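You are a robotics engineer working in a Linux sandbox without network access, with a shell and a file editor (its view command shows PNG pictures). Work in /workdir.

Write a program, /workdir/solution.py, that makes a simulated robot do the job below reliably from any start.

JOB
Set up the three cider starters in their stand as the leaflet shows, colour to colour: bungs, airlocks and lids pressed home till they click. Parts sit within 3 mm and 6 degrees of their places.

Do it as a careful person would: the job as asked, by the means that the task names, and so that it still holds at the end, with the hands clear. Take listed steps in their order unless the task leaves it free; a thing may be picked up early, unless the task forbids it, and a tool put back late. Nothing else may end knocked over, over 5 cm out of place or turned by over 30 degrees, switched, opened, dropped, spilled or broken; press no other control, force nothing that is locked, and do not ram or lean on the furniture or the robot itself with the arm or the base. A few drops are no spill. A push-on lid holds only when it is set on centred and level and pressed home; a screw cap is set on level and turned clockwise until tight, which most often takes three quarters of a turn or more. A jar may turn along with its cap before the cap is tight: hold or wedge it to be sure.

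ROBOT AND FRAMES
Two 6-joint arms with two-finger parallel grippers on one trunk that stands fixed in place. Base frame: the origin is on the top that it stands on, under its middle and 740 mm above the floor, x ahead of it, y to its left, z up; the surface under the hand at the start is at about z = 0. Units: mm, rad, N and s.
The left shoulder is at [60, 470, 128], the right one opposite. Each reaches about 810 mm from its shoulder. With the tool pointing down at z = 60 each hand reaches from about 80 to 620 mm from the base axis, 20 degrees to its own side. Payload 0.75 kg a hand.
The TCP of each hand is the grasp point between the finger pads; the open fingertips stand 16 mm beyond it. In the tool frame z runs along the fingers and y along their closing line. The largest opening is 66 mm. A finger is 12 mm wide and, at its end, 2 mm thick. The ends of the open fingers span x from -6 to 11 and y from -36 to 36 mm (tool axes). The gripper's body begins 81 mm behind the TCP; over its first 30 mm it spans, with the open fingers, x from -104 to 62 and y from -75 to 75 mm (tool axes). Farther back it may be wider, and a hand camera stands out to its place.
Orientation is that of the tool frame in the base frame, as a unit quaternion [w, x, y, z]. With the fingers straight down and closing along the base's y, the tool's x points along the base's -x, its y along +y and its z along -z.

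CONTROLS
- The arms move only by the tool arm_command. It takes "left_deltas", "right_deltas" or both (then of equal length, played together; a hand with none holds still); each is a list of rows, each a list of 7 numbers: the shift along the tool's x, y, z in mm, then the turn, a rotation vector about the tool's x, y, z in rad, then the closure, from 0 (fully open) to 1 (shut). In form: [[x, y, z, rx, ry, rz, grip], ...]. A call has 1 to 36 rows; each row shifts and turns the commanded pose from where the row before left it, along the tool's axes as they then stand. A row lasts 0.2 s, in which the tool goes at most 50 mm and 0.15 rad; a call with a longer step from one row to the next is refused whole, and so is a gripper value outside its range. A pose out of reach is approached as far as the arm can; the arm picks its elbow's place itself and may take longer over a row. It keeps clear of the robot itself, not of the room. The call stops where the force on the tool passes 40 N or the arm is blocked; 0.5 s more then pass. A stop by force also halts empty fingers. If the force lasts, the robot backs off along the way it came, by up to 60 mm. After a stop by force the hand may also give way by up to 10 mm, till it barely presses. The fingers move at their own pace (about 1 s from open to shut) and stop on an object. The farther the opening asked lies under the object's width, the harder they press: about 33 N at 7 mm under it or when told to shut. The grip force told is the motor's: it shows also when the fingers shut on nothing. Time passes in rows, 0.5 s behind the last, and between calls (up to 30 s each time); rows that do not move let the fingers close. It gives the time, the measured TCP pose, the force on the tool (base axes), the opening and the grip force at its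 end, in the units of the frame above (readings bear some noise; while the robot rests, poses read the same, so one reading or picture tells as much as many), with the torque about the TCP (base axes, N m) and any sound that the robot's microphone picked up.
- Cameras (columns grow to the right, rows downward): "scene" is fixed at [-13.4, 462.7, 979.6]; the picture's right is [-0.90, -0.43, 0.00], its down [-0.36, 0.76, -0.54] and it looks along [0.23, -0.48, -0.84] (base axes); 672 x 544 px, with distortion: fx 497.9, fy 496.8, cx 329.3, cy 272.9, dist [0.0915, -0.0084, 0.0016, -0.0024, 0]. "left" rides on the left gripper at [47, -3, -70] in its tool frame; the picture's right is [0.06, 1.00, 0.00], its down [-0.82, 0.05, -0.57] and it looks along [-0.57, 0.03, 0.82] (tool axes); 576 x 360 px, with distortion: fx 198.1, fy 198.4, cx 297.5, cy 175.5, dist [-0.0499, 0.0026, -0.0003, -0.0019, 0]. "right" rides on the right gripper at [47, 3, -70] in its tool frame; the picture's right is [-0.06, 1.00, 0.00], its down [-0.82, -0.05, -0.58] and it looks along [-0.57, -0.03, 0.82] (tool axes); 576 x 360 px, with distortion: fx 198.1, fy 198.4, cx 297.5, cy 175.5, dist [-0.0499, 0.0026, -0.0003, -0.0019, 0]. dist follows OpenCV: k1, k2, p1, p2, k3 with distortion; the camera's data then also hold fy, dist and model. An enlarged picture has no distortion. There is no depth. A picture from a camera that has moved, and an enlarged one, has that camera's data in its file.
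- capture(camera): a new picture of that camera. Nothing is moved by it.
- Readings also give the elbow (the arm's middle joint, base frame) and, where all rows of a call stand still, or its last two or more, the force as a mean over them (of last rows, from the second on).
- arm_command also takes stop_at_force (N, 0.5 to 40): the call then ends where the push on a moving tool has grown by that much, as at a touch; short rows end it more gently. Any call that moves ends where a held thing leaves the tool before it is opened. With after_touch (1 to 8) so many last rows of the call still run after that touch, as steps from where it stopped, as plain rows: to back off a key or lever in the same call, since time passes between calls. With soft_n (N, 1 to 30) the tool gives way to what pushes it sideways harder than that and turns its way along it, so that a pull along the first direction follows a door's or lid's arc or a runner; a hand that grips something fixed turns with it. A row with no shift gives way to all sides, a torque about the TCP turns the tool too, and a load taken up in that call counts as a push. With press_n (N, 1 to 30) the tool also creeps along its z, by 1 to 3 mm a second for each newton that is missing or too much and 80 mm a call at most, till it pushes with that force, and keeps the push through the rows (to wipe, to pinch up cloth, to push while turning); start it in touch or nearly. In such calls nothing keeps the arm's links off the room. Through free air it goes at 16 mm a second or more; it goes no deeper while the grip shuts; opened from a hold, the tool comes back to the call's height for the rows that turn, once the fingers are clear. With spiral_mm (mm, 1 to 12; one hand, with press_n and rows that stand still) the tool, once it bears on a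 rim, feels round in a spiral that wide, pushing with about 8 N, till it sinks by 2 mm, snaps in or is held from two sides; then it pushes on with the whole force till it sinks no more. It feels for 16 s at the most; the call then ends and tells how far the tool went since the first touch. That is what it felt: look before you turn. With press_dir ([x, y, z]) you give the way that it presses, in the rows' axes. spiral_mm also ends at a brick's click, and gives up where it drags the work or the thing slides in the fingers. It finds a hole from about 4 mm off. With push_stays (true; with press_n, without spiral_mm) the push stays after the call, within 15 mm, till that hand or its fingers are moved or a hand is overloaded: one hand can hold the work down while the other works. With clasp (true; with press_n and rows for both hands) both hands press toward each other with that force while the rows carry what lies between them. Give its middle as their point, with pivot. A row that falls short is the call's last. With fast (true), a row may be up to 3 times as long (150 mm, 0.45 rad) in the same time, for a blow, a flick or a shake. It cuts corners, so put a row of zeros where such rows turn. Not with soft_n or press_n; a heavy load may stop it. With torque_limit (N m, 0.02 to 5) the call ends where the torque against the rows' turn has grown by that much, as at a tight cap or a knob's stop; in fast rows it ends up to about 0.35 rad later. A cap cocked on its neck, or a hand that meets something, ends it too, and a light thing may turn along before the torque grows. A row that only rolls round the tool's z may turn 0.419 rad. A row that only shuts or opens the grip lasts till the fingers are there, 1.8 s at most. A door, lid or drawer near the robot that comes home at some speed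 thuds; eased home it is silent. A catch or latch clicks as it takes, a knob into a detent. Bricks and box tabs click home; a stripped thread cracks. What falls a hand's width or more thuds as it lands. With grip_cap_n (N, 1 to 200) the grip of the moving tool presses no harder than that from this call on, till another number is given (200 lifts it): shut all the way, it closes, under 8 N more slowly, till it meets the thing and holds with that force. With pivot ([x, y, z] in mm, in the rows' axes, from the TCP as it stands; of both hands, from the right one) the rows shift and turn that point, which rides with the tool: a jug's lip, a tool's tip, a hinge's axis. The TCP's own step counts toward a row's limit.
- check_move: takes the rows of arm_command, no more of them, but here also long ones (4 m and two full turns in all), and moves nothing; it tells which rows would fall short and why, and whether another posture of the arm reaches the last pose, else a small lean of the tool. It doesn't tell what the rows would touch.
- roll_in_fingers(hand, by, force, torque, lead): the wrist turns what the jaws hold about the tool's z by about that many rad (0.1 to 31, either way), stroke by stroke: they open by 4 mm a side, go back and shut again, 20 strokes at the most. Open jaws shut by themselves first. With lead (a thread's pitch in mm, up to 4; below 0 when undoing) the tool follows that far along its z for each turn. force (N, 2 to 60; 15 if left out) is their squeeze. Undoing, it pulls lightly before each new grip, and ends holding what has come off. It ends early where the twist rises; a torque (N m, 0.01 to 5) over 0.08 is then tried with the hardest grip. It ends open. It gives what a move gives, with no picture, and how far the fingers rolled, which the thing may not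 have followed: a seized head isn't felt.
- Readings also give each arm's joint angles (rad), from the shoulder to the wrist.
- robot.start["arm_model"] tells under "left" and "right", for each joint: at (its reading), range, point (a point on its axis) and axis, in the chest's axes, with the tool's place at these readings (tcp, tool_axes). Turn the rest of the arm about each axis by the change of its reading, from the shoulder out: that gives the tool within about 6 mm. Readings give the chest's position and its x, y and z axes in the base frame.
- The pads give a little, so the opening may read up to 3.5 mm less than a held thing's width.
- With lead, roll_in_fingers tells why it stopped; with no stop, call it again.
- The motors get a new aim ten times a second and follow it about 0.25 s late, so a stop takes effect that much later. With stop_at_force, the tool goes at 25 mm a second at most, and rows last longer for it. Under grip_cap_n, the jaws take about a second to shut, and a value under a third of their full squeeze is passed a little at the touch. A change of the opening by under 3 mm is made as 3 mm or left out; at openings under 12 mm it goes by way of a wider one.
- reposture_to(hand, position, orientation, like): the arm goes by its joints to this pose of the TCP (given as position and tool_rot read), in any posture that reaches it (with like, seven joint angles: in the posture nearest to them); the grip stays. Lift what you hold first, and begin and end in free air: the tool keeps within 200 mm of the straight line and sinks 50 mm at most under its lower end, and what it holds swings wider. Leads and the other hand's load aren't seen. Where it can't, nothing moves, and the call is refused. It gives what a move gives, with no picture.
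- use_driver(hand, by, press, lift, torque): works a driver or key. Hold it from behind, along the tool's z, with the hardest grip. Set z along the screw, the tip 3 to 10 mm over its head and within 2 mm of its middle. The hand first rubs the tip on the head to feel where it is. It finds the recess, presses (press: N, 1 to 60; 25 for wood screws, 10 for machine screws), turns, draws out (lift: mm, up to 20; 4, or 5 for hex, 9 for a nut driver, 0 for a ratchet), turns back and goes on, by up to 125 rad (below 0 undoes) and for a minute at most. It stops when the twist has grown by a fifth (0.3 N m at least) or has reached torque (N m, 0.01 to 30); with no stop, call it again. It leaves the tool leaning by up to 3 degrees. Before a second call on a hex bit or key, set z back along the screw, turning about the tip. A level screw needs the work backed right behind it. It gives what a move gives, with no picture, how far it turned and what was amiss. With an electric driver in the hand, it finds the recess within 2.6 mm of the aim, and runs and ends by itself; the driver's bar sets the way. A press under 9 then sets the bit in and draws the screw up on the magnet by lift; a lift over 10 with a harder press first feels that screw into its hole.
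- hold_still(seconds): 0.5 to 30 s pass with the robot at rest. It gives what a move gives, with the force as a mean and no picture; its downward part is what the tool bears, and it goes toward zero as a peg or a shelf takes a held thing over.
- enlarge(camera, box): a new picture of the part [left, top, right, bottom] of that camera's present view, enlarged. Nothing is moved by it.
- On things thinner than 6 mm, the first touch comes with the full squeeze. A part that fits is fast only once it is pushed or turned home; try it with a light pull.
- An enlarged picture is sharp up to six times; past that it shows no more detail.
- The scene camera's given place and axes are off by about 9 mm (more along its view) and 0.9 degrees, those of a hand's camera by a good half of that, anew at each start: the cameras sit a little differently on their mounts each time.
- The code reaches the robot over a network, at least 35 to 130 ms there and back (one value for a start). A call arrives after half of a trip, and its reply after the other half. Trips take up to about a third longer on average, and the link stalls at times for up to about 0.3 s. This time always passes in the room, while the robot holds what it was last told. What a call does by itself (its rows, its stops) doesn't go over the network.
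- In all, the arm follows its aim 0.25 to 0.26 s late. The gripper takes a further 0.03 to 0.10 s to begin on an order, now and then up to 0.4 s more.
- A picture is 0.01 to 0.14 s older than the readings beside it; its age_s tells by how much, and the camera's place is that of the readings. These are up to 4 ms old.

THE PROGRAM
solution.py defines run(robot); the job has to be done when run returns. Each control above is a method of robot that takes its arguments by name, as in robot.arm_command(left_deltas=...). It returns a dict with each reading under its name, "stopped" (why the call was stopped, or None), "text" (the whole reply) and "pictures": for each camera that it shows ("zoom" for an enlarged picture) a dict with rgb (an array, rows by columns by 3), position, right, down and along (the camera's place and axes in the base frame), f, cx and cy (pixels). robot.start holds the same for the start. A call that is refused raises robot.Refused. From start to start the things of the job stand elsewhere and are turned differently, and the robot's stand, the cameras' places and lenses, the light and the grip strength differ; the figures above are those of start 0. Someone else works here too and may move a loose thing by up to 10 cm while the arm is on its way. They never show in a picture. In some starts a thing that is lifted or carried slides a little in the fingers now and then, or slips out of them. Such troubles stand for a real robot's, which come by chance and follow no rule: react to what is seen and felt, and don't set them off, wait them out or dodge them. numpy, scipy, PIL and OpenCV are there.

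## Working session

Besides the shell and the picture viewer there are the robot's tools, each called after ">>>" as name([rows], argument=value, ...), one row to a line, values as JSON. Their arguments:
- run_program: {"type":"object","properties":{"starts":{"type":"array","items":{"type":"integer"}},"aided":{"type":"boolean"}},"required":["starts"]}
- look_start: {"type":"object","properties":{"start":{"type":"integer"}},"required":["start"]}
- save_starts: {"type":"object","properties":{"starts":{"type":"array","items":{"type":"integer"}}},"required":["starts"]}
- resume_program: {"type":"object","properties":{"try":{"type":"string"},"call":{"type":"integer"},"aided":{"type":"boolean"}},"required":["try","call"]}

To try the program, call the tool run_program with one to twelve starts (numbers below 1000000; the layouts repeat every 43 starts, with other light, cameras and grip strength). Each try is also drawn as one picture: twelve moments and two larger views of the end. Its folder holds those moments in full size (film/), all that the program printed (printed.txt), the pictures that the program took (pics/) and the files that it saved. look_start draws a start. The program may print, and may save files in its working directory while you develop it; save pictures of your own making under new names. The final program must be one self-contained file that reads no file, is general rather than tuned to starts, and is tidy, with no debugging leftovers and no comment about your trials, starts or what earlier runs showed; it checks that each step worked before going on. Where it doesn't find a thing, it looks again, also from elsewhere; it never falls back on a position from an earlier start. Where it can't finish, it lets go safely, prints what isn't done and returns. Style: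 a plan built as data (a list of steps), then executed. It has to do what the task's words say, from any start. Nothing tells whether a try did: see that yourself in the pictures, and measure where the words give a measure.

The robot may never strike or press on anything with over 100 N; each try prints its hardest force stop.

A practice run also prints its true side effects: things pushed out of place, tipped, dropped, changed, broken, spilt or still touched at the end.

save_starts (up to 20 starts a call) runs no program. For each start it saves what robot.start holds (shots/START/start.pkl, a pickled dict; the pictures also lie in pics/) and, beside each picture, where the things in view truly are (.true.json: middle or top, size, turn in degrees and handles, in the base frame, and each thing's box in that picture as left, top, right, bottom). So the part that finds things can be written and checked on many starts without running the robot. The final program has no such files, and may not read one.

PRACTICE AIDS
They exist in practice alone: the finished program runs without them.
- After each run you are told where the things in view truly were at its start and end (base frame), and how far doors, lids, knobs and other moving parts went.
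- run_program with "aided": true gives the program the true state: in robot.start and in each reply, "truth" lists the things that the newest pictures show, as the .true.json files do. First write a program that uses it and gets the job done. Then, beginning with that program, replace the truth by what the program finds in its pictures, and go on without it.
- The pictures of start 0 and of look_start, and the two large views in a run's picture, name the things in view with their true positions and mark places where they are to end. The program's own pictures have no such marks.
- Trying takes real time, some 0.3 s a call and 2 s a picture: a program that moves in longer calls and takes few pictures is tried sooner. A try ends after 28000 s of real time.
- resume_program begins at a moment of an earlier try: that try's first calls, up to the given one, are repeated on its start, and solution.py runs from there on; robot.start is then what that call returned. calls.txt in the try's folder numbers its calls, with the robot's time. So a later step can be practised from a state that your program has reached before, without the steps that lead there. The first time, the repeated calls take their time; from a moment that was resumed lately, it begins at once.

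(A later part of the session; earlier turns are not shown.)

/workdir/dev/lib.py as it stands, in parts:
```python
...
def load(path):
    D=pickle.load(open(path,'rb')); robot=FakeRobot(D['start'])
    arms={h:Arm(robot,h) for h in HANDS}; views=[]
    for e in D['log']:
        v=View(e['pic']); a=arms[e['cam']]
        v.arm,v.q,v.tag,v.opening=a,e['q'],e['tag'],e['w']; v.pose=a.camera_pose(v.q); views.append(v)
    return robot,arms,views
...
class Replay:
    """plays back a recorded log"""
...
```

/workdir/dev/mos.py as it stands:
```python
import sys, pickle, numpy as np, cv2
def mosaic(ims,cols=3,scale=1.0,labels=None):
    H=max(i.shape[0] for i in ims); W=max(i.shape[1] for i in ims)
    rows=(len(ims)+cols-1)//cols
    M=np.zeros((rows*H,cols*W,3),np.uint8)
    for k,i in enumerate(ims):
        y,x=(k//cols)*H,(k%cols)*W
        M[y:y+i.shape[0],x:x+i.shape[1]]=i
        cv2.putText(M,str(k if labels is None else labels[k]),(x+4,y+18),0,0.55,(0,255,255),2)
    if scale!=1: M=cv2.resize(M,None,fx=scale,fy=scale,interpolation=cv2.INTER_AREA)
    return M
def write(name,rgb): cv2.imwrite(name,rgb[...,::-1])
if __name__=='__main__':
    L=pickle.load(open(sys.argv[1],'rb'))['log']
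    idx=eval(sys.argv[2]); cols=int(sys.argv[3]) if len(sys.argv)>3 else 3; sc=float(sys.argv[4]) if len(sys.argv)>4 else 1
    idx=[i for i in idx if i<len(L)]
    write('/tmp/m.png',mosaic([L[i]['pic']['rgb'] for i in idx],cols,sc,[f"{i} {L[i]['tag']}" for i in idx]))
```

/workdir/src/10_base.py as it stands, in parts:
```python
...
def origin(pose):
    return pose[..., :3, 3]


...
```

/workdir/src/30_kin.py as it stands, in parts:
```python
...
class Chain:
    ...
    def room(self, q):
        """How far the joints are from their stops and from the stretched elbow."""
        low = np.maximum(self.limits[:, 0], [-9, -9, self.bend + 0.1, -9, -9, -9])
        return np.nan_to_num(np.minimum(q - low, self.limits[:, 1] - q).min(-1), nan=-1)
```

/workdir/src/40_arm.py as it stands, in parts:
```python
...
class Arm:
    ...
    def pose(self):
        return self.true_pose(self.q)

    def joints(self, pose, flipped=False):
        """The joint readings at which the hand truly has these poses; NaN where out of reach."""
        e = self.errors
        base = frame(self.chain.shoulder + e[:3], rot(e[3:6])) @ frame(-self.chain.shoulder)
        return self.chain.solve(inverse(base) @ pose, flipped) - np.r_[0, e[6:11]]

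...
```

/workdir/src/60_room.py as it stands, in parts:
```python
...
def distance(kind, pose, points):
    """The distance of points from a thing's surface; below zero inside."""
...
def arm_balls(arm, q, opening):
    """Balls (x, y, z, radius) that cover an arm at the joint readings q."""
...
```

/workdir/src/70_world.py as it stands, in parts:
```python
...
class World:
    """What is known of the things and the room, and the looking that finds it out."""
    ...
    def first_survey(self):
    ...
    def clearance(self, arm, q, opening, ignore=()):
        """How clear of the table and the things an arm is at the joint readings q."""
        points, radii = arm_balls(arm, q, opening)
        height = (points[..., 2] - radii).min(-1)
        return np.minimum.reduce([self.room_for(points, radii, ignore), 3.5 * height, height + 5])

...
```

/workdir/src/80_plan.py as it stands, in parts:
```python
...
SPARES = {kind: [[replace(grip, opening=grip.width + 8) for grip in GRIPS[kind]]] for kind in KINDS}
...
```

>>> run_program(starts=[2,3,6,8,11,12,14,15,16,17,18,19], aided=true)

```text
start 2: the program ran to its end; ended at 857 s after 762 calls; force stops 0; side effects: none; picture: runs/021_start2/film.png
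truly, at the start (base frame, mm): bottle stand middle [211.0, 81.0, 16.0], turned 1.0 degrees; yellow starter bottle middle [45.0, 293.0, 61.0], turned -104.0 degrees; float bell middle [120.0, -69.0, 17.0], turned -147.0 degrees; green starter bottle middle [391.0, 194.0, 61.0], turned 73.0 degrees; float bell middle [161.0, -1.0, 17.0], turned -12.0 degrees; red starter bottle middle [312.0, 472.0, 61.0], turned 160.0 degrees; float bell middle [212.0, -89.0, 17.0], turned 137.0 degrees; yellow bung middle [290.0, 275.0, 13.0], turned -20.0 degrees; yellow airlock middle [390.0, -20.0, 17.0], turned 95.0 degrees; yellow airlock lid middle [127.0, -163.0, 6.0], turned 92.0 degrees; green bung middle [270.0, 188.0, 13.0], turned -89.0 degrees; green airlock middle [268.0, -128.0, 17.0], turned 82.0 degrees; green airlock lid middle [507.0, -258.0, 6.0], turned 23.0 degrees; red bung middle [401.0, 280.0, 13.0], turned -21.0 degrees; red airlock middle [171.0, -275.0, 17.0], turned 63.0 degrees; red airlock lid middle [255.0, -362.0, 6.0], turned -136.0 degrees
truly, at the end (base frame, mm): bottle stand middle [211.0, 81.0, 16.0], turned 1.0 degrees; yellow starter bottle middle [115.0, 83.0, 69.0], turned 46.0 degrees; float bell middle [308.0, 84.0, 165.0], turned -97.0 degrees; green starter bottle middle [211.0, 85.0, 69.0], turned 44.0 degrees; red starter bottle middle [307.0, 85.0, 69.0], turned 127.0 degrees; float bell middle [211.0, 85.0, 165.0], turned 147.0 degrees; yellow bung middle [115.0, 83.0, 131.0], turned -67.0 degrees; yellow airlock middle [115.0, 83.0, 157.0], turned 122.0 degrees; yellow airlock lid middle [115.0, 83.0, 189.0], turned -97.0 degrees; green bung middle [211.0, 85.0, 131.0], turned -102.0 degrees; green airlock middle [211.0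, 85.0, 157.0], turned -73.0 degrees; green airlock lid middle [211.0, 85.0, 189.0], turned 86.0 degrees; red bung middle [307.0, 85.0, 131.0], turned -56.0 degrees; red airlock middle [307.0, 85.0, 157.0], turned -102.0 degrees; red airlock lid middle [307.0, 85.0, 189.0], turned 13.0 degrees; airlock holder middle [340.0, -250.0, 13.0], turned -90.0 degrees
gauge [-3.1  2.9] -0.07 err [1.  0.3 1.1 0.4 0.4 0.3 0.7 0.3 0.9 0.4 0.5 0.3 0.2 0.4 0.8 0.3]  [] walls [ 684.  768. -672.] holder [ 344. -252.] leaflet [468.  24.]
All three starters are set up.
calls 762 t 857.0

start 3: the program ran to its end; ended at 1024 s after 929 calls; force stops 0; side effects: none; picture: runs/021_start3/film.png
truly, at the start (base frame, mm): bottle stand middle [383.0, 128.0, 16.0], turned -90.0 degrees; yellow starter bottle middle [512.0, 353.0, 61.0], turned -78.0 degrees; float bell middle [463.0, 57.0, 17.0], turned 143.0 degrees; green starter bottle middle [321.0, 586.0, 61.0], turned 124.0 degrees; float bell middle [615.0, -60.0, 17.0], turned -23.0 degrees; red starter bottle middle [599.0, 568.0, 61.0], turned -122.0 degrees; float bell middle [510.0, -177.0, 17.0], turned 35.0 degrees; yellow bung middle [89.0, 332.0, 13.0], turned -25.0 degrees; yellow airlock middle [500.0, -19.0, 17.0], turned 156.0 degrees; yellow airlock lid middle [209.0, 69.0, 6.0], turned 110.0 degrees; green bung middle [270.0, 179.0, 13.0], turned 88.0 degrees; green airlock middle [149.0, -77.0, 17.0], turned 48.0 degrees; green airlock lid middle [278.0, -189.0, 6.0], turned 108.0 degrees; red bung middle [363.0, 466.0, 13.0], turned 134.0 degrees; red airlock middle [183.0, -163.0, 17.0], turned 166.0 degrees; red airlock lid middle [267.0, -26.0, 6.0], turned 102.0 degrees
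truly, at the end (base frame, mm): bottle stand middle [382.0, 129.0, 16.0], turned -90.0 degrees; yellow starter bottle middle [386.0, 224.0, 69.0], turned -111.0 degrees; green starter bottle middle [385.0, 129.0, 69.0], turned 30.0 degrees; red starter bottle middle [385.0, 34.0, 69.0], turned 165.0 degrees; float bell middle [386.0, 34.0, 165.0], turned 88.0 degrees; yellow bung middle [386.0, 224.0, 131.0], turned 13.0 degrees; yellow airlock middle [386.0, 224.0, 157.0], turned 105.0 degrees; yellow airlock lid middle [386.0, 224.0, 189.0], turned 142.0 degrees; green bung middle [385.0, 129.0, 131.0], turned 101.0 degrees; green airlock middle [385.0, 129.0, 157.0], turned -159.0 degrees; green airlock lid middle [385.0, 129.0, 189.0], turned 133.0 degrees; red bung middle [385.0, 34.0, 131.0], turned 80.0 degrees; red airlock middle [385.0, 34.0, 157.0], turned -157.0 degrees; red airlock lid middle [385.0, 34.0, 189.0], turned 115.0 degrees; airlock holder middle [440.0, -150.0, 13.0], turned -90.0 degrees; leaflet middle [668.0, 223.0, 133.0], turned -91.0 degrees
gauge [-1.5  1.2] 0.13 err [1.  1.1 2.4 0.1 0.3 0.9 1.6 0.7 0.7 1.6 0.5 1.7 0.6 0.3 0.4 0.3]  [] walls [ 784.  872. -572.] holder [ 440. -152.] leaflet [576. 224.]
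Trouble: the left arm cannot get there
Trouble: the left arm cannot get there
All three starters are set up.
calls 929 t 1023.5

start 6: the program ran to its end; ended at 891 s after 753 calls; force stops 0; side effects: none; picture: runs/021_start6/film.png
truly, at the start (base frame, mm): bottle stand middle [329.0, 21.0, 16.0], turned 177.0 degrees; yellow starter bottle middle [382.0, 321.0, 61.0], turned 145.0 degrees; float bell middle [492.0, -284.0, 17.0], turned -53.0 degrees; green starter bottle middle [95.0, 321.0, 61.0], turned -167.0 degrees; float bell middle [206.0, -206.0, 17.0], turned 150.0 degrees; red starter bottle middle [292.0, 432.0, 61.0], turned -15.0 degrees; float bell middle [181.0, -252.0, 17.0], turned -84.0 degrees; yellow bung middle [418.0, 470.0, 13.0], turned 113.0 degrees; yellow airlock middle [314.0, -192.0, 17.0], turned -110.0 degrees; yellow airlock lid middle [33.0, -182.0, 6.0], turned -73.0 degrees; green bung middle [187.0, 305.0, 13.0], turned 34.0 degrees; green airlock middle [393.0, -113.0, 17.0], turned -84.0 degrees; green airlock lid middle [475.0, -109.0, 6.0], turned -77.0 degrees; red bung middle [181.0, -82.0, 13.0], turned 133.0 degrees; red airlock middle [314.0, -495.0, 17.0], turned 59.0 degrees; red airlock lid middle [264.0, -285.0, 6.0], turned -36.0 degrees
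truly, at the end (base frame, mm): bottle stand middle [329.0, 21.0, 16.0], turned 176.0 degrees; yellow starter bottle middle [423.0, 11.0, 69.0], turned 111.0 degrees; float bell middle [422.0, 12.0, 165.0], turned -42.0 degrees; green starter bottle middle [329.0, 18.0, 69.0], turned -47.0 degrees; float bell middle [329.0, 20.0, 165.0], turned 6.0 degrees; red starter bottle middle [233.0, 24.0, 69.0], turned -60.0 degrees; yellow bung middle [423.0, 11.0, 131.0], turned -173.0 degrees; yellow airlock middle [423.0, 11.0, 157.0], turned -91.0 degrees; yellow airlock lid middle [423.0, 11.0, 189.0], turned 119.0 degrees; green bung middle [329.0, 18.0, 131.0], turned 15.0 degrees; green airlock middle [329.0, 18.0, 157.0], turned -81.0 degrees; green airlock lid middle [329.0, 18.0, 189.0], turned -64.0 degrees; red bung middle [233.0, 24.0, 131.0], turned 132.0 degrees; red airlock middle [233.0, 24.0, 157.0], turned -137.0 degrees; red airlock lid middle [233.0, 24.0, 189.0], turned -141.0 degrees; airlock holder middle [390.0, -300.0, 13.0], turned -90.0 degrees
gauge [-7.2  0.2] 0.45 err [1.5 1.1 1.2 0.6 0.9 0.4 0.8 0.8 0.5 1.1 0.6 0.6 0.4 0.9 0.8 0.6]  [] walls [ 740.  716. -728.] holder [ 396. -304.] leaflet [544. -44.]
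All three starters are set up.
calls 753 t 891.4

start 8: the program ran to its end; ended at 987 s after 821 calls; force stops 0; side effects: none; picture: runs/021_start8/film.png
truly, at the start (base frame, mm): bottle stand middle [264.0, 14.0, 16.0], turned 89.0 degrees; yellow starter bottle middle [277.0, 311.0, 61.0], turned -171.0 degrees; float bell middle [182.0, 9.0, 17.0], turned 176.0 degrees; green starter bottle middle [414.0, 239.0, 61.0], turned 64.0 degrees; float bell middle [104.0, -273.0, 17.0], turned -145.0 degrees; red starter bottle middle [377.0, 95.0, 61.0], turned 61.0 degrees; float bell middle [161.0, -359.0, 17.0], turned 112.0 degrees; yellow bung middle [368.0, -44.0, 13.0], turned -160.0 degrees; yellow airlock middle [483.0, -316.0, 17.0], turned -15.0 degrees; yellow airlock lid middle [505.0, -389.0, 6.0], turned 56.0 degrees; green bung middle [22.0, 224.0, 13.0], turned -102.0 degrees; green airlock middle [394.0, -146.0, 17.0], turned -65.0 degrees; green airlock lid middle [34.0, -153.0, 6.0], turned 45.0 degrees; red bung middle [101.0, 307.0, 13.0], turned -21.0 degrees; red airlock middle [198.0, -214.0, 17.0], turned 115.0 degrees; red airlock lid middle [75.0, 57.0, 6.0], turned -3.0 degrees
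truly, at the end (base frame, mm): bottle stand middle [264.0, 14.0, 16.0], turned 89.0 degrees; yellow starter bottle middle [259.0, -81.0, 69.0], turned 150.0 degrees; green starter bottle middle [260.0, 14.0, 69.0], turned 32.0 degrees; red starter bottle middle [261.0, 110.0, 69.0], turned 28.0 degrees; float bell middle [260.0, 110.0, 165.0], turned 26.0 degrees; yellow bung middle [259.0, -81.0, 131.0], turned -155.0 degrees; yellow airlock middle [259.0, -81.0, 157.0], turned -105.0 degrees; yellow airlock lid middle [259.0, -81.0, 189.0], turned 111.0 degrees; green bung middle [260.0, 14.0, 131.0], turned -61.0 degrees; green airlock middle [260.0, 14.0, 157.0], turned -155.0 degrees; green airlock lid middle [260.0, 14.0, 189.0], turned 10.0 degrees; red bung middle [261.0, 110.0, 131.0], turned -38.0 degrees; red airlock middle [261.0, 110.0, 157.0], turned -154.0 degrees; red airlock lid middle [261.0, 110.0, 189.0], turned 85.0 degrees; airlock holder middle [340.0, -300.0, 13.0], turned -90.0 degrees
gauge [-1.2  2.4] -0.75 err [0.6 0.5 0.2 0.4 0.4 0.6 0.9 0.6 0.1 1.1 0.8 0.8 0.3 0.3 0.7 0.3]  [] walls [ 688.  724. -724.] holder [ 344. -300.] leaflet [464. -36.]
Trouble: stopped in row 4 (left hand): the held thing left the tool
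Trouble: the left arm cannot get there
Trouble: the left arm cannot get there
All three starters are set up.
calls 821 t 987.2

start 11: the program ran to its end; ended at 387 s after 355 calls; force stops 0; side effects: none; picture: runs/021_start11/film.png
truly, at the start (base frame, mm): bottle stand middle [380.0, 150.0, 16.0], turned -90.0 degrees; yellow starter bottle middle [293.0, 445.0, 61.0], turned 175.0 degrees; float bell middle [539.0, -148.0, 17.0], turned 122.0 degrees; green starter bottle middle [582.0, 479.0, 61.0], turned -169.0 degrees; float bell middle [531.0, -256.0, 17.0], turned -6.0 degrees; red starter bottle middle [488.0, 180.0, 61.0], turned -92.0 degrees; float bell middle [196.0, -219.0, 17.0], turned -8.0 degrees; yellow bung middle [247.0, 138.0, 13.0], turned -157.0 degrees; yellow airlock middle [480.0, -162.0, 17.0], turned -86.0 degrees; yellow airlock lid middle [125.0, -153.0, 6.0], turned 54.0 degrees; green bung middle [274.0, 248.0, 13.0], turned -25.0 degrees; green airlock middle [118.0, -17.0, 17.0], turned -15.0 degrees; green airlock lid middle [282.0, 29.0, 6.0], turned 85.0 degrees; red bung middle [303.0, 595.0, 13.0], turned -175.0 degrees; red airlock middle [511.0, -11.0, 17.0], turned 87.0 degrees; red airlock lid middle [150.0, 119.0, 6.0], turned -121.0 degrees
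truly, at the end (base frame, mm): bottle stand middle [380.0, 150.0, 16.0], turned -90.0 degrees; yellow starter bottle middle [385.0, 245.0, 69.0], turned 144.0 degrees; float bell middle [539.0, -148.0, 17.0], turned 122.0 degrees; green starter bottle middle [384.0, 150.0, 69.0], turned 148.0 degrees; float bell middle [531.0, -256.0, 17.0], turned -6.0 degrees; red starter bottle middle [383.0, 56.0, 69.0], turned -104.0 degrees; float bell middle [196.0, -219.0, 17.0], turned -8.0 degrees; yellow bung middle [385.0, 245.0, 131.0], turned -129.0 degrees; yellow airlock middle [480.0, -162.0, 17.0], turned -86.0 degrees; yellow airlock lid middle [125.0, -153.0, 6.0], turned 54.0 degrees; green bung middle [384.0, 150.0, 131.0], turned -15.0 degrees; green airlock middle [118.0, -17.0, 17.0], turned -15.0 degrees; green airlock lid middle [282.0, 29.0, 6.0], turned 85.0 degrees; red bung middle [383.0, 56.0, 131.0], turned 112.0 degrees; red airlock middle [511.0, -11.0, 17.0], turned 87.0 degrees; red airlock lid middle [150.0, 119.0, 6.0], turned -121.0 degrees
gauge [ 0.3 -1.8] -0.2 err [0.4 1.3 0.3 0.3 0.6 0.6 0.5 0.4 0.3 0.4 1.  0.7 0.7 0.3 0.8 0.5]  [] walls [ 780.  884. -564.] holder [ 440. -148.] leaflet [584. 128.]
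Trouble: no way to get at the yellow airlock
Trouble: no way to get at the yellow airlock
Trouble: no way to get at the yellow airlock
Trouble: no way to get at the yellow airlock
Trouble: no way to get at the yellow airlock
Trouble: no way to get at the yellow airlock
Trouble: no way to get at the yellow airlock
Trouble: no way to get at the yellow airlock
Trouble: no way to get at the yellow airlock
Trouble: no way to get at the yellow airlock
ABORT
calls 355 t 387.4

start 12: the program ran to its end; ended at 855 s after 786 calls; force stops 0; side effects: none; picture: runs/021_start12/film.png
truly, at the start (base frame, mm): bottle stand middle [402.0, 50.0, 16.0], turned -96.0 degrees; yellow starter bottle middle [378.0, 332.0, 61.0], turned 71.0 degrees; float bell middle [381.0, -176.0, 17.0], turned 59.0 degrees; green starter bottle middle [79.0, 248.0, 61.0], turned 178.0 degrees; float bell middle [300.0, -48.0, 17.0], turned 153.0 degrees; red starter bottle middle [540.0, 386.0, 61.0], turned 99.0 degrees; float bell middle [234.0, -235.0, 17.0], turned -85.0 degrees; yellow bung middle [223.0, 308.0, 13.0], turned 88.0 degrees; yellow airlock middle [136.0, -151.0, 17.0], turned 114.0 degrees; yellow airlock lid middle [320.0, -182.0, 6.0], turned 56.0 degrees; green bung middle [142.0, 328.0, 13.0], turned -31.0 degrees; green airlock middle [183.0, -42.0, 17.0], turned -67.0 degrees; green airlock lid middle [164.0, 65.0, 6.0], turned 13.0 degrees; red bung middle [233.0, 193.0, 13.0], turned -10.0 degrees; red airlock middle [528.0, -181.0, 17.0], turned 89.0 degrees; red airlock lid middle [511.0, -15.0, 6.0], turned -94.0 degrees
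truly, at the end (base frame, mm): bottle stand middle [401.0, 50.0, 16.0], turned -96.0 degrees; yellow starter bottle middle [414.0, 144.0, 69.0], turned 55.0 degrees; float bell middle [406.0, 50.0, 165.0], turned 121.0 degrees; green starter bottle middle [405.0, 50.0, 69.0], turned -152.0 degrees; red starter bottle middle [395.0, -45.0, 69.0], turned 48.0 degrees; float bell middle [396.0, -44.0, 165.0], turned 37.0 degrees; yellow bung middle [414.0, 144.0, 131.0], turned 89.0 degrees; yellow airlock middle [414.0, 144.0, 157.0], turned -153.0 degrees; yellow airlock lid middle [414.0, 144.0, 189.0], turned 80.0 degrees; green bung middle [405.0, 50.0, 131.0], turned 94.0 degrees; green airlock middle [405.0, 50.0, 157.0], turned -153.0 degrees; green airlock lid middle [405.0, 50.0, 189.0], turned -102.0 degrees; red bung middle [395.0, -45.0, 131.0], turned -157.0 degrees; red airlock middle [395.0, -45.0, 157.0], turned -88.0 degrees; red airlock lid middle [395.0, -45.0, 189.0], turned -137.0 degrees; airlock holder middle [440.0, -250.0, 13.0], turned -90.0 degrees
gauge [4.1 0.7] -0.01 err [0.8 0.2 0.7 0.2 0.5 0.1 0.5 0.1 0.5 0.3 0.2 0.7 0.1 0.6 0.4 0.7]  [] walls [ 776.  768. -672.] holder [ 436. -252.] leaflet [580.  28.]
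All three starters are set up.
calls 786 t 855.0

start 14: the program ran to its end; ended at 913 s after 766 calls; force stops 0; side effects: none; picture: runs/021_start14/film.png
truly, at the start (base frame, mm): bottle stand middle [380.0, -50.0, 16.0], turned -90.0 degrees; yellow starter bottle middle [408.0, 328.0, 61.0], turned -150.0 degrees; float bell middle [517.0, -169.0, 17.0], turned 60.0 degrees; green starter bottle middle [399.0, 221.0, 61.0], turned 60.0 degrees; float bell middle [517.0, -412.0, 17.0], turned 86.0 degrees; red starter bottle middle [279.0, -79.0, 61.0], turned 4.0 degrees; float bell middle [289.0, -358.0, 17.0], turned 134.0 degrees; yellow bung middle [478.0, -74.0, 13.0], turned -39.0 degrees; yellow airlock middle [513.0, -247.0, 17.0], turned -162.0 degrees; yellow airlock lid middle [278.0, -164.0, 6.0], turned 144.0 degrees; green bung middle [142.0, 338.0, 13.0], turned -14.0 degrees; green airlock middle [200.0, -237.0, 17.0], turned 130.0 degrees; green airlock lid middle [197.0, -7.0, 6.0], turned -12.0 degrees; red bung middle [481.0, 78.0, 13.0], turned -61.0 degrees; red airlock middle [199.0, -128.0, 17.0], turned 84.0 degrees; red airlock lid middle [507.0, -318.0, 6.0], turned 102.0 degrees
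truly, at the end (base frame, mm): bottle stand middle [380.0, -50.0, 16.0], turned -90.0 degrees; yellow starter bottle middle [383.0, 45.0, 69.0], turned -159.0 degrees; green starter bottle middle [383.0, -49.0, 69.0], turned 36.0 degrees; red starter bottle middle [383.0, -146.0, 69.0], turned -15.0 degrees; float bell middle [385.0, -145.0, 165.0], turned 148.0 degrees; yellow bung middle [383.0, 45.0, 131.0], turned -83.0 degrees; yellow airlock middle [383.0, 45.0, 157.0], turned -166.0 degrees; yellow airlock lid middle [383.0, 45.0, 189.0], turned -74.0 degrees; green bung middle [383.0, -49.0, 131.0], turned -139.0 degrees; green airlock middle [383.0, -49.0, 157.0], turned -152.0 degrees; green airlock lid middle [383.0, -49.0, 189.0], turned 97.0 degrees; red bung middle [383.0, -146.0, 131.0], turned 99.0 degrees; red airlock middle [383.0, -146.0, 157.0], turned -166.0 degrees; red airlock lid middle [383.0, -146.0, 189.0], turned 122.0 degrees; airlock holder middle [440.0, -350.0, 13.0], turned -90.0 degrees
gauge [-3.5  0.4] 0.25 err [1.3 0.4 0.4 0.1 0.6 0.2 0.7 0.3 0.4 0.2 0.8 0.7 0.2 1.  2.  0.6]  [] walls [ 780.  572. -776.] holder [ 440. -352.] leaflet [584.   8.]
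Trouble: the bell is not where it was
All three starters are set up.
calls 766 t 913.5

start 15: the program ran to its end; ended at 1028 s after 906 calls; force stops 0; side effects: none; picture: runs/021_start15/film.png
truly, at the start (base frame, mm): bottle stand middle [401.0, 101.0, 16.0], turned -116.0 degrees; yellow starter bottle middle [609.0, 372.0, 61.0], turned 52.0 degrees; float bell middle [180.0, -264.0, 17.0], turned 109.0 degrees; green starter bottle middle [350.0, 325.0, 61.0], turned 114.0 degrees; float bell middle [202.0, -321.0, 17.0], turned 138.0 degrees; red starter bottle middle [140.0, 304.0, 61.0], turned -16.0 degrees; float bell middle [225.0, -391.0, 17.0], turned -150.0 degrees; yellow bung middle [528.0, 335.0, 13.0], turned 54.0 degrees; yellow airlock middle [410.0, -409.0, 17.0], turned -32.0 degrees; yellow airlock lid middle [343.0, -260.0, 6.0], turned 62.0 degrees; green bung middle [211.0, 108.0, 13.0], turned 67.0 degrees; green airlock middle [360.0, -112.0, 17.0], turned 92.0 degrees; green airlock lid middle [104.0, -140.0, 6.0], turned -137.0 degrees; red bung middle [382.0, 461.0, 13.0], turned 61.0 degrees; red airlock middle [593.0, -291.0, 17.0], turned 146.0 degrees; red airlock lid middle [235.0, 37.0, 6.0], turned -76.0 degrees
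truly, at the end (base frame, mm): bottle stand middle [400.0, 101.0, 16.0], turned -116.0 degrees; yellow starter bottle middle [445.0, 185.0, 69.0], turned 22.0 degrees; green starter bottle middle [404.0, 99.0, 69.0], turned 48.0 degrees; red starter bottle middle [362.0, 14.0, 69.0], turned -150.0 degrees; float bell middle [362.0, 15.0, 165.0], turned 110.0 degrees; yellow bung middle [445.0, 185.0, 131.0], turned 37.0 degrees; yellow airlock middle [445.0, 185.0, 157.0], turned -38.0 degrees; yellow airlock lid middle [445.0, 185.0, 189.0], turned 129.0 degrees; green bung middle [404.0, 99.0, 131.0], turned 83.0 degrees; green airlock middle [404.0, 99.0, 157.0], turned 179.0 degrees; green airlock lid middle [404.0, 99.0, 189.0], turned -87.0 degrees; red bung middle [362.0, 14.0, 131.0], turned 7.0 degrees; red airlock middle [362.0, 14.0, 157.0], turned -100.0 degrees; red airlock lid middle [362.0, 14.0, 189.0], turned 138.0 degrees; airlock holder middle [440.0, -250.0, 13.0], turned -90.0 degrees
   MISSING green bottle
   MISSING red bottle
gauge [ 2.  -1.6] -0.19 err [1.5 0.7 0.5 0.5 1.1 0.3 1.8 0.4 0.6 0.7 0.4 1.  0.7 0.4]  [] walls [ 780.  780. -668.] holder [ 440. -248.] leaflet [584.  92.]
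Trouble: the yellow airlock has been moved
All three starters are set up.
calls 906 t 1028.1

start 16: the program ran to its end; ended at 830 s after 771 calls; force stops 0; side effects: none; picture: runs/021_start16/film.png
truly, at the start (base frame, mm): bottle stand middle [380.0, 150.0, 16.0], turned -90.0 degrees; yellow starter bottle middle [635.0, 537.0, 61.0], turned 29.0 degrees; float bell middle [509.0, 73.0, 17.0], turned -52.0 degrees; green starter bottle middle [131.0, 287.0, 61.0], turned -3.0 degrees; float bell middle [332.0, -139.0, 17.0], turned 114.0 degrees; red starter bottle middle [353.0, 509.0, 61.0], turned -105.0 degrees; float bell middle [487.0, 28.0, 17.0], turned -61.0 degrees; yellow bung middle [519.0, 237.0, 13.0], turned -74.0 degrees; yellow airlock middle [294.0, -61.0, 17.0], turned 54.0 degrees; yellow airlock lid middle [308.0, -307.0, 6.0], turned 142.0 degrees; green bung middle [282.0, 157.0, 13.0], turned -108.0 degrees; green airlock middle [590.0, -270.0, 17.0], turned -52.0 degrees; green airlock lid middle [245.0, 59.0, 6.0], turned -175.0 degrees; red bung middle [464.0, 162.0, 13.0], turned 59.0 degrees; red airlock middle [348.0, -219.0, 17.0], turned -40.0 degrees; red airlock lid middle [82.0, -106.0, 6.0], turned 90.0 degrees
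truly, at the end (base frame, mm): bottle stand middle [380.0, 150.0, 16.0], turned -90.0 degrees; yellow starter bottle middle [384.0, 246.0, 69.0], turned -15.0 degrees; float bell middle [383.0, 247.0, 165.0], turned -54.0 degrees; green starter bottle middle [384.0, 150.0, 69.0], turned 26.0 degrees; red starter bottle middle [383.0, 56.0, 69.0], turned -167.0 degrees; yellow bung middle [384.0, 246.0, 131.0], turned -81.0 degrees; yellow airlock middle [384.0, 246.0, 157.0], turned 151.0 degrees; yellow airlock lid middle [384.0, 246.0, 189.0], turned -139.0 degrees; green bung middle [384.0, 150.0, 131.0], turned -92.0 degrees; green airlock middle [384.0, 150.0, 157.0], turned -152.0 degrees; green airlock lid middle [384.0, 150.0, 189.0], turned -142.0 degrees; red bung middle [383.0, 56.0, 131.0], turned 121.0 degrees; red airlock middle [383.0, 56.0, 157.0], turned -151.0 degrees; red airlock lid middle [383.0, 56.0, 189.0], turned 154.0 degrees; airlock holder middle [440.0, -150.0, 13.0], turned -90.0 degrees
gauge [-0.8  1.7] -0.2 err [1.1 0.9 1.3 0.4 0.3 0.9 0.6 0.9 0.2 0.6 0.3 0.5 0.1 0.2 1.1 0.3]  [] walls [ 784.  876. -568.] holder [ 440. -152.] leaflet [592. 112.]
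Trouble: the bell is not where it was
All three starters are set up.
calls 771 t 830.1

start 17: the program ran to its end; ended at 906 s after 785 calls; force stops 0; side effects: none; picture: runs/021_start17/film.png
truly, at the start (base frame, mm): bottle stand middle [403.0, 1.0, 16.0], turned -96.0 degrees; yellow starter bottle middle [344.0, 404.0, 61.0], turned -164.0 degrees; float bell middle [531.0, -220.0, 17.0], turned -37.0 degrees; green starter bottle middle [436.0, 422.0, 61.0], turned -2.0 degrees; float bell middle [268.0, 10.0, 17.0], turned -91.0 degrees; red starter bottle middle [233.0, 201.0, 61.0], turned 117.0 degrees; float bell middle [505.0, -63.0, 17.0], turned 27.0 degrees; yellow bung middle [431.0, 355.0, 13.0], turned 158.0 degrees; yellow airlock middle [531.0, -370.0, 17.0], turned 113.0 degrees; yellow airlock lid middle [335.0, -236.0, 6.0], turned -81.0 degrees; green bung middle [514.0, 207.0, 13.0], turned 135.0 degrees; green airlock middle [261.0, -84.0, 17.0], turned 93.0 degrees; green airlock lid middle [196.0, -303.0, 6.0], turned 67.0 degrees; red bung middle [220.0, 93.0, 13.0], turned 2.0 degrees; red airlock middle [305.0, -482.0, 17.0], turned -178.0 degrees; red airlock lid middle [504.0, -141.0, 6.0], turned -6.0 degrees
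truly, at the end (base frame, mm): bottle stand middle [403.0, 1.0, 16.0], turned -96.0 degrees; yellow starter bottle middle [416.0, 95.0, 69.0], turned 118.0 degrees; green starter bottle middle [406.0, 1.0, 69.0], turned 90.0 degrees; float bell middle [414.0, 96.0, 165.0], turned -59.0 degrees; red starter bottle middle [397.0, -95.0, 69.0], turned 175.0 degrees; yellow bung middle [416.0, 95.0, 131.0], turned 137.0 degrees; yellow airlock middle [416.0, 95.0, 157.0], turned -167.0 degrees; yellow airlock lid middle [416.0, 95.0, 189.0], turned -1.0 degrees; green bung middle [406.0, 1.0, 131.0], turned 107.0 degrees; green airlock middle [406.0, 1.0, 157.0], turned -152.0 degrees; green airlock lid middle [406.0, 1.0, 189.0], turned -156.0 degrees; red bung middle [397.0, -95.0, 131.0], turned -27.0 degrees; red airlock middle [397.0, -95.0, 157.0], turned -104.0 degrees; red airlock lid middle [397.0, -95.0, 189.0], turned 21.0 degrees; airlock holder middle [440.0, -300.0, 13.0], turned -90.0 degrees
gauge [6.2 0.4] 0.45 err [0.4 0.3 0.6 0.6 0.2 0.2 0.4 0.2 0.2 0.3 0.2 0.5 0.3 0.1 0.7 0.4]  [] walls [ 768.  724. -724.] holder [ 432. -304.] leaflet [580. -28.]
All three starters are set up.
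calls 785 t 906.0

start 18: the program ran to its end; ended at 788 s after 721 calls; force stops 0; side effects: none; picture: runs/021_start18/film.png
truly, at the start (base frame, mm): bottle stand middle [218.0, 128.0, 16.0], turned -7.0 degrees; yellow starter bottle middle [266.0, 485.0, 61.0], turned 4.0 degrees; float bell middle [430.0, 9.0, 17.0], turned -130.0 degrees; green starter bottle middle [193.0, 316.0, 61.0], turned 41.0 degrees; float bell middle [316.0, -137.0, 17.0], turned 75.0 degrees; red starter bottle middle [437.0, 341.0, 61.0], turned 42.0 degrees; float bell middle [176.0, -60.0, 17.0], turned -83.0 degrees; yellow bung middle [446.0, 235.0, 13.0], turned -171.0 degrees; yellow airlock middle [246.0, -413.0, 17.0], turned 80.0 degrees; yellow airlock lid middle [385.0, -111.0, 6.0], turned 176.0 degrees; green bung middle [436.0, 68.0, 13.0], turned -112.0 degrees; green airlock middle [598.0, -358.0, 17.0], turned 93.0 degrees; green airlock lid middle [525.0, -315.0, 6.0], turned -180.0 degrees; red bung middle [502.0, 209.0, 13.0], turned -155.0 degrees; red airlock middle [301.0, -19.0, 17.0], turned -86.0 degrees; red airlock lid middle [231.0, -80.0, 6.0], turned -89.0 degrees
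truly, at the end (base frame, mm): bottle stand middle [218.0, 129.0, 16.0], turned -7.0 degrees; yellow starter bottle middle [125.0, 145.0, 69.0], turned -118.0 degrees; green starter bottle middle [219.0, 133.0, 69.0], turned 59.0 degrees; float bell middle [313.0, 122.0, 165.0], turned 98.0 degrees; red starter bottle middle [313.0, 121.0, 69.0], turned 1.0 degrees; yellow bung middle [125.0, 145.0, 131.0], turned 147.0 degrees; yellow airlock middle [125.0, 145.0, 157.0], turned -91.0 degrees; yellow airlock lid middle [125.0, 145.0, 189.0], turned -174.0 degrees; green bung middle [219.0, 133.0, 131.0], turned -136.0 degrees; green airlock middle [219.0, 133.0, 157.0], turned -107.0 degrees; green airlock lid middle [219.0, 133.0, 189.0], turned -168.0 degrees; red bung middle [313.0, 121.0, 131.0], turned -169.0 degrees; red airlock middle [313.0, 121.0, 157.0], turned -104.0 degrees; red airlock lid middle [313.0, 121.0, 189.0], turned -59.0 degrees; airlock holder middle [440.0, -250.0, 13.0], turned -90.0 degrees
gauge [-4.5 -1.1] -0.78 err [0.5 0.2 0.3 0.3 0.6 0.4 0.2 0.5 0.7 0.1 0.1 0.6 0.5 0.4 0.5 0.7]  [] walls [ 788.  780. -664.] holder [ 448. -244.] leaflet [572.  20.]
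All three starters are set up.
calls 721 t 787.8

start 19: the program ran to its end; ended at 890 s after 782 calls; force stops 0; side effects: none; picture: runs/021_start19/film.png
truly, at the start (base frame, mm): bottle stand middle [423.0, 127.0, 16.0], turned -78.0 degrees; yellow starter bottle middle [120.0, 286.0, 61.0], turned 19.0 degrees; float bell middle [258.0, -236.0, 17.0], turned -55.0 degrees; green starter bottle middle [434.0, 347.0, 61.0], turned 42.0 degrees; float bell middle [93.0, -129.0, 17.0], turned 143.0 degrees; red starter bottle middle [197.0, -13.0, 61.0], turned 170.0 degrees; float bell middle [583.0, -309.0, 17.0], turned 146.0 degrees; yellow bung middle [325.0, 432.0, 13.0], turned -32.0 degrees; yellow airlock middle [228.0, -256.0, 17.0], turned 50.0 degrees; yellow airlock lid middle [153.0, -284.0, 6.0], turned 113.0 degrees; green bung middle [557.0, 446.0, 13.0], turned -52.0 degrees; green airlock middle [289.0, -339.0, 17.0], turned -167.0 degrees; green airlock lid middle [306.0, -112.0, 6.0], turned -162.0 degrees; red bung middle [292.0, 122.0, 13.0], turned -66.0 degrees; red airlock middle [270.0, -3.0, 17.0], turned -74.0 degrees; red airlock lid middle [306.0, -422.0, 6.0], turned -108.0 degrees
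truly, at the end (base frame, mm): bottle stand middle [423.0, 127.0, 16.0], turned -78.0 degrees; yellow starter bottle middle [406.0, 222.0, 69.0], turned -84.0 degrees; float bell middle [427.0, 131.0, 165.0], turned 11.0 degrees; green starter bottle middle [426.0, 128.0, 69.0], turned -7.0 degrees; red starter bottle middle [446.0, 35.0, 69.0], turned -160.0 degrees; yellow bung middle [406.0, 222.0, 131.0], turned -48.0 degrees; yellow airlock middle [406.0, 222.0, 157.0], turned 15.0 degrees; yellow airlock lid middle [406.0, 222.0, 189.0], turned 162.0 degrees; green bung middle [426.0, 128.0, 131.0], turned -87.0 degrees; green airlock middle [426.0, 128.0, 157.0], turned -152.0 degrees; green airlock lid middle [426.0, 128.0, 189.0], turned -150.0 degrees; red bung middle [446.0, 35.0, 131.0], turned 158.0 degrees; red airlock middle [446.0, 35.0, 157.0], turned -100.0 degrees; red airlock lid middle [446.0, 35.0, 189.0], turned 163.0 degrees; airlock holder middle [440.0, -250.0, 13.0], turned -90.0 degrees
gauge [-1.7 -1. ] 0.18 err [0.6 0.7 0.4 0.7 0.9 0.2 0.9 0.4 0.7 1.1 0.4 0.4 0.6 0.3 1.1 0.7]  [] walls [ 784.  772. -672.] holder [ 440. -252.] leaflet [572.  60.]
All three starters are set up.
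calls 782 t 889.9
```

```bash
cd /workdir && export OMP_NUM_THREADS=1 OPENBLAS_NUM_THREADS=1 && cat > dev/t18.py <<'EOF'
exec(open('/workdir/dev/lib.py').read())
R=Replay('runs/021_start11'); w=World(R); w.first_survey()
for a in w.arms: a.robot=None; a.wide=None
w.sightings=[]
pickle.dump(w,open('/tmp/w11.pkl','wb'))
t=w.parts[6]; print(t,t.pose,w.holder.pose)
EOF
python3 dev/t18.py; grep -n "RECOVER" runs/021_start*/trace.txt | grep -v start11 | cut -c1-160
```

```text
yellow airlock [[   0.      1.      0.05  480.41]
 [  -0.      0.05   -1.   -158.12]
 [  -1.      0.      0.     17.  ]
 [   0.      0.      0.      1.  ]] [[   0.   -1.    0.  440.]
 [   1.    0.    0. -148.]
 [   0.    0.    1.   13.]
 [   0.    0.    0.    1.]]
runs/021_start14/trace.txt:217: 494 t 611 RECOVER the bell is not where it was
runs/021_start15/trace.txt:171: 401 t 471 RECOVER the yellow airlock has been moved
runs/021_start16/trace.txt:249: 549 t 591 RECOVER the bell is not where it was
runs/021_start3/trace.txt:77: 237 t 291 RECOVER the left arm cannot get there
runs/021_start3/trace.txt:83: 251 t 304 RECOVER the left arm cannot get there
runs/021_start8/trace.txt:8:  82 t 137 RECOVER stopped in row 4 (left hand): the held thing left the tool
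runs/021_start8/trace.txt:348: 757 t 917 RECOVER the left arm cannot get there
runs/021_start8/trace.txt:352: 767 t 930 RECOVER the left arm cannot get there
```

```bash
cd /workdir && export OMP_NUM_THREADS=1 OPENBLAS_NUM_THREADS=1 && cat > dev/t19.py <<'EOF'
exec(open('/workdir/dev/lib.py').read())
w=pickle.load(open('/tmp/w11.pkl','rb')); t=w.parts[6]; a=w.arms[1]
for g in SPARES['airlock'][1]:
    poses=t.pose@g.hands
    for k,p in enumerate(poses):
        if abs(p[2,1])<.6 and p[2,2]<0:
          for fl in (False,True):
            q=a.joints(p,fl); pts,r=arm_balls(a,q,g.opening) if np.isfinite(q).all() else (None,None)
            if pts is None: continue
            print(g.lean,k*15,fl,origin(p).round(0),'room %.2f wrist %.2f'%(a.chain.room(q),q[4]),'clear %.1f'%w.clearance(a,q[None],g.opening,[t])[0],'holder %.1f'%(distance('holder',w.holder.pose,pts)-r).min())
EOF
python3 dev/t19.py; sed -n 68,86p runs/021_start3/trace.txt | cut -c1-200; sed -n 343,356p runs/021_start8/trace.txt | cut -c1-200
```

```text
105 0 False [ 479. -133.   28.] room 0.31 wrist 1.58 clear -0.1 holder -0.1
105 0 True [ 479. -133.   28.] room 0.19 wrist -1.62 clear -0.1 holder -0.1
105 15 False [ 476. -133.   28.] room 0.48 wrist 1.25 clear -1.6 holder -1.6
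105 15 True [ 476. -133.   28.] room 0.38 wrist -1.30 clear -1.6 holder -1.6
105 30 False [ 473. -133.   27.] room 0.24 wrist 1.03 clear -5.0 holder -5.0
105 30 True [ 473. -133.   27.] room 0.57 wrist -1.08 clear -5.0 holder -5.0
120 15 False [ 476. -130.   27.] room 0.28 wrist 1.59 clear -2.6 holder -2.6
120 15 True [ 476. -130.   27.] room 0.20 wrist -1.63 clear -2.6 holder -2.6
120 30 False [ 474. -130.   26.] room 0.24 wrist 1.38 clear -8.2 holder -8.2
120 30 True [ 474. -130.   26.] room 0.39 wrist -1.43 clear -8.2 holder -8.2
-105 180 False [ 479. -128.   27.] room 0.29 wrist 1.59 clear 0.5 holder 0.5
-105 180 True [ 479. -128.   27.] room 0.19 wrist -1.64 clear 0.5 holder 0.5
-105 195 False [ 476. -128.   27.] room 0.47 wrist 1.26 clear -1.7 holder -1.7
-105 195 True [ 476. -128.   27.] room 0.38 wrist -1.31 clear -1.7 holder -1.7
-105 210 False [ 474. -128.   26.] room 0.56 wrist 1.04 clear -3.1 holder -3.1
-105 210 True [ 474. -128.   26.] room 0.24 wrist -1.08 clear -3.1 holder -3.1
-120 195 False [ 477. -126.   25.] room 0.26 wrist 1.60 clear -1.4 holder -1.4
-120 195 True [ 477. -126.   25.] room 0.19 wrist -1.65 clear -1.4 holder -1.4
-120 210 False [ 475. -126.   24.] room 0.37 wrist 1.39 clear -5.2 holder -5.2
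-120 210 True [ 475. -126.   24.] room 0.24 wrist -1.44 clear -5.2 holder -5.2
 217 t 271     sink 6.0 push 2 off [-0.8  1.   5. ] [ 0.3  0.2 -0.4] Fz 2.3 
 218 t 272     sink 6.0 push 2 off [-0.8  1.3  1.4] [ 0.3  0.2 -0.4] Fz 13.0 
 219 t 272     sink 4.4 push 2 off [-0.9  1.2  1.4] [ 0.1  0.2 -0.4] Fz 15.2 
 224 t 277   see_starter green bottle sup 0.85/0.85 moved [-1.1  1.1  1.5] est-true [-0.5 -0.   1. ] tilt 0/0 true [386. 129.  69.]
 224 t 277 PICK yellow bung yellow True
 227 t 284   at left [ 96. 329.  86.] q [-1.18 -0.48  2.55 -0.1   1.26 -0.46] miss [1.3 0.8 1.3]
 229 t 284   see_part yellow bung sup 1.00/1.00 moved [ 1.  -0.4  0.7] est-true [ 1.1 -0.5  0.7] tilt 0/0 true [ 89. 332.  13.]
 234 t 289     descend 28 miss [-0.1  0.6 -0.5] [ 0.1 -0.2  0.2]
 236 t 290   see_part yellow bung sup 1.00/1.00 moved [-0.1  0.3  0.2] est-true [ 1.  -0.2  0.9] tilt 0/0 true [ 89. 332.  13.]
 237 t 291 RECOVER the left arm cannot get there
 241 t 294 PICK yellow bung yellow True
 244 t 300   at left [ 91. 325.  86.] q [-1.49 -0.47  2.54  0.11  1.26  0.47] miss [ 1.  -1.5  0.1]
 246 t 300   see_part yellow bung sup 1.00/1.00 moved [-0.8 -0.7  0.1] est-true [ 0.2 -0.8  1. ] tilt 0/0 true [ 89. 332.  13.]
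 248 t 302     descend 28 miss [0.2 0.4 0.3] [0.2 0.1 0.2]
 250 t 303   see_part yellow bung sup 1.00/1.00 moved [-0.3  0.1 -0. ] est-true [-0.1 -0.8  1. ] tilt 0/0 true [ 89. 332.  13.]
 251 t 304 RECOVER the left arm cannot get there
 255 t 308 PICK yellow bung yellow True
 258 t 312   at left [ 93. 327.  86.] q [-1.32 -0.44  2.52 -0.02  1.29 -0.09] miss [ 0.6  0.7 -0.1]
 260 t 312   see_part yellow bung sup 1.00/1.00 moved [ 0.7  0.3 -0.1] est-true [ 0.6 -0.4  0.9] tilt 0/0 true [ 89. 332.  13.]
 751 t 906     white 0.0016339869281045752
 751 t 906   see_starter green lid sup 0.92/0.92 moved [-0.4 -0.1 -1.2] est-true [ 0.4  1.  -0.4] tilt 0/0 true [260.  14. 189.]
 751 t 906 PICK red lid red True
 754 t 916   at left [80. 55. 73.] q [-1.4   0.47  1.5  -0.29  1.42  2.32] miss [ 1.7 -0.  -2.1]
 756 t 916   see_part red lid sup 0.96/0.96 moved [-0.9 -1.   0.3] est-true [-0.3 -0.8 -0.2] tilt 0/0 true [75. 57.  6.]
 757 t 917 RECOVER the left arm cannot get there
 761 t 921 PICK red lid red True
 764 t 928   at left [75. 58. 79.] q [-1.58  0.07  2.09  0.07  0.51 -0.05] miss [-0.1  0.6  3.5]
 766 t 928   see_part red lid sup 0.92/0.92 moved [ 1.1 -0.4  0.2] est-true [ 0.9 -1.1  0. ] tilt 0/0 true [75. 57.  6.]
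 767 t 930 RECOVER the left arm cannot get there
 771 t 934 PICK red lid red True
 774 t 939   at left [79. 56. 75.] q [-1.37  0.22  1.89 -0.47  0.91  1.5 ] miss [ 0.5  0.1 -0.5]
 776 t 939   see_part red lid sup 0.92/0.92 moved [-0.5  0.2 -0.4] est-true [ 0.3 -0.9 -0.4] tilt 0/0 true [75. 57.  6.]
 780 t 943     descend 28 miss [ 0.9  0.3 -0.4] [ 0.   0.  -0.1]
```

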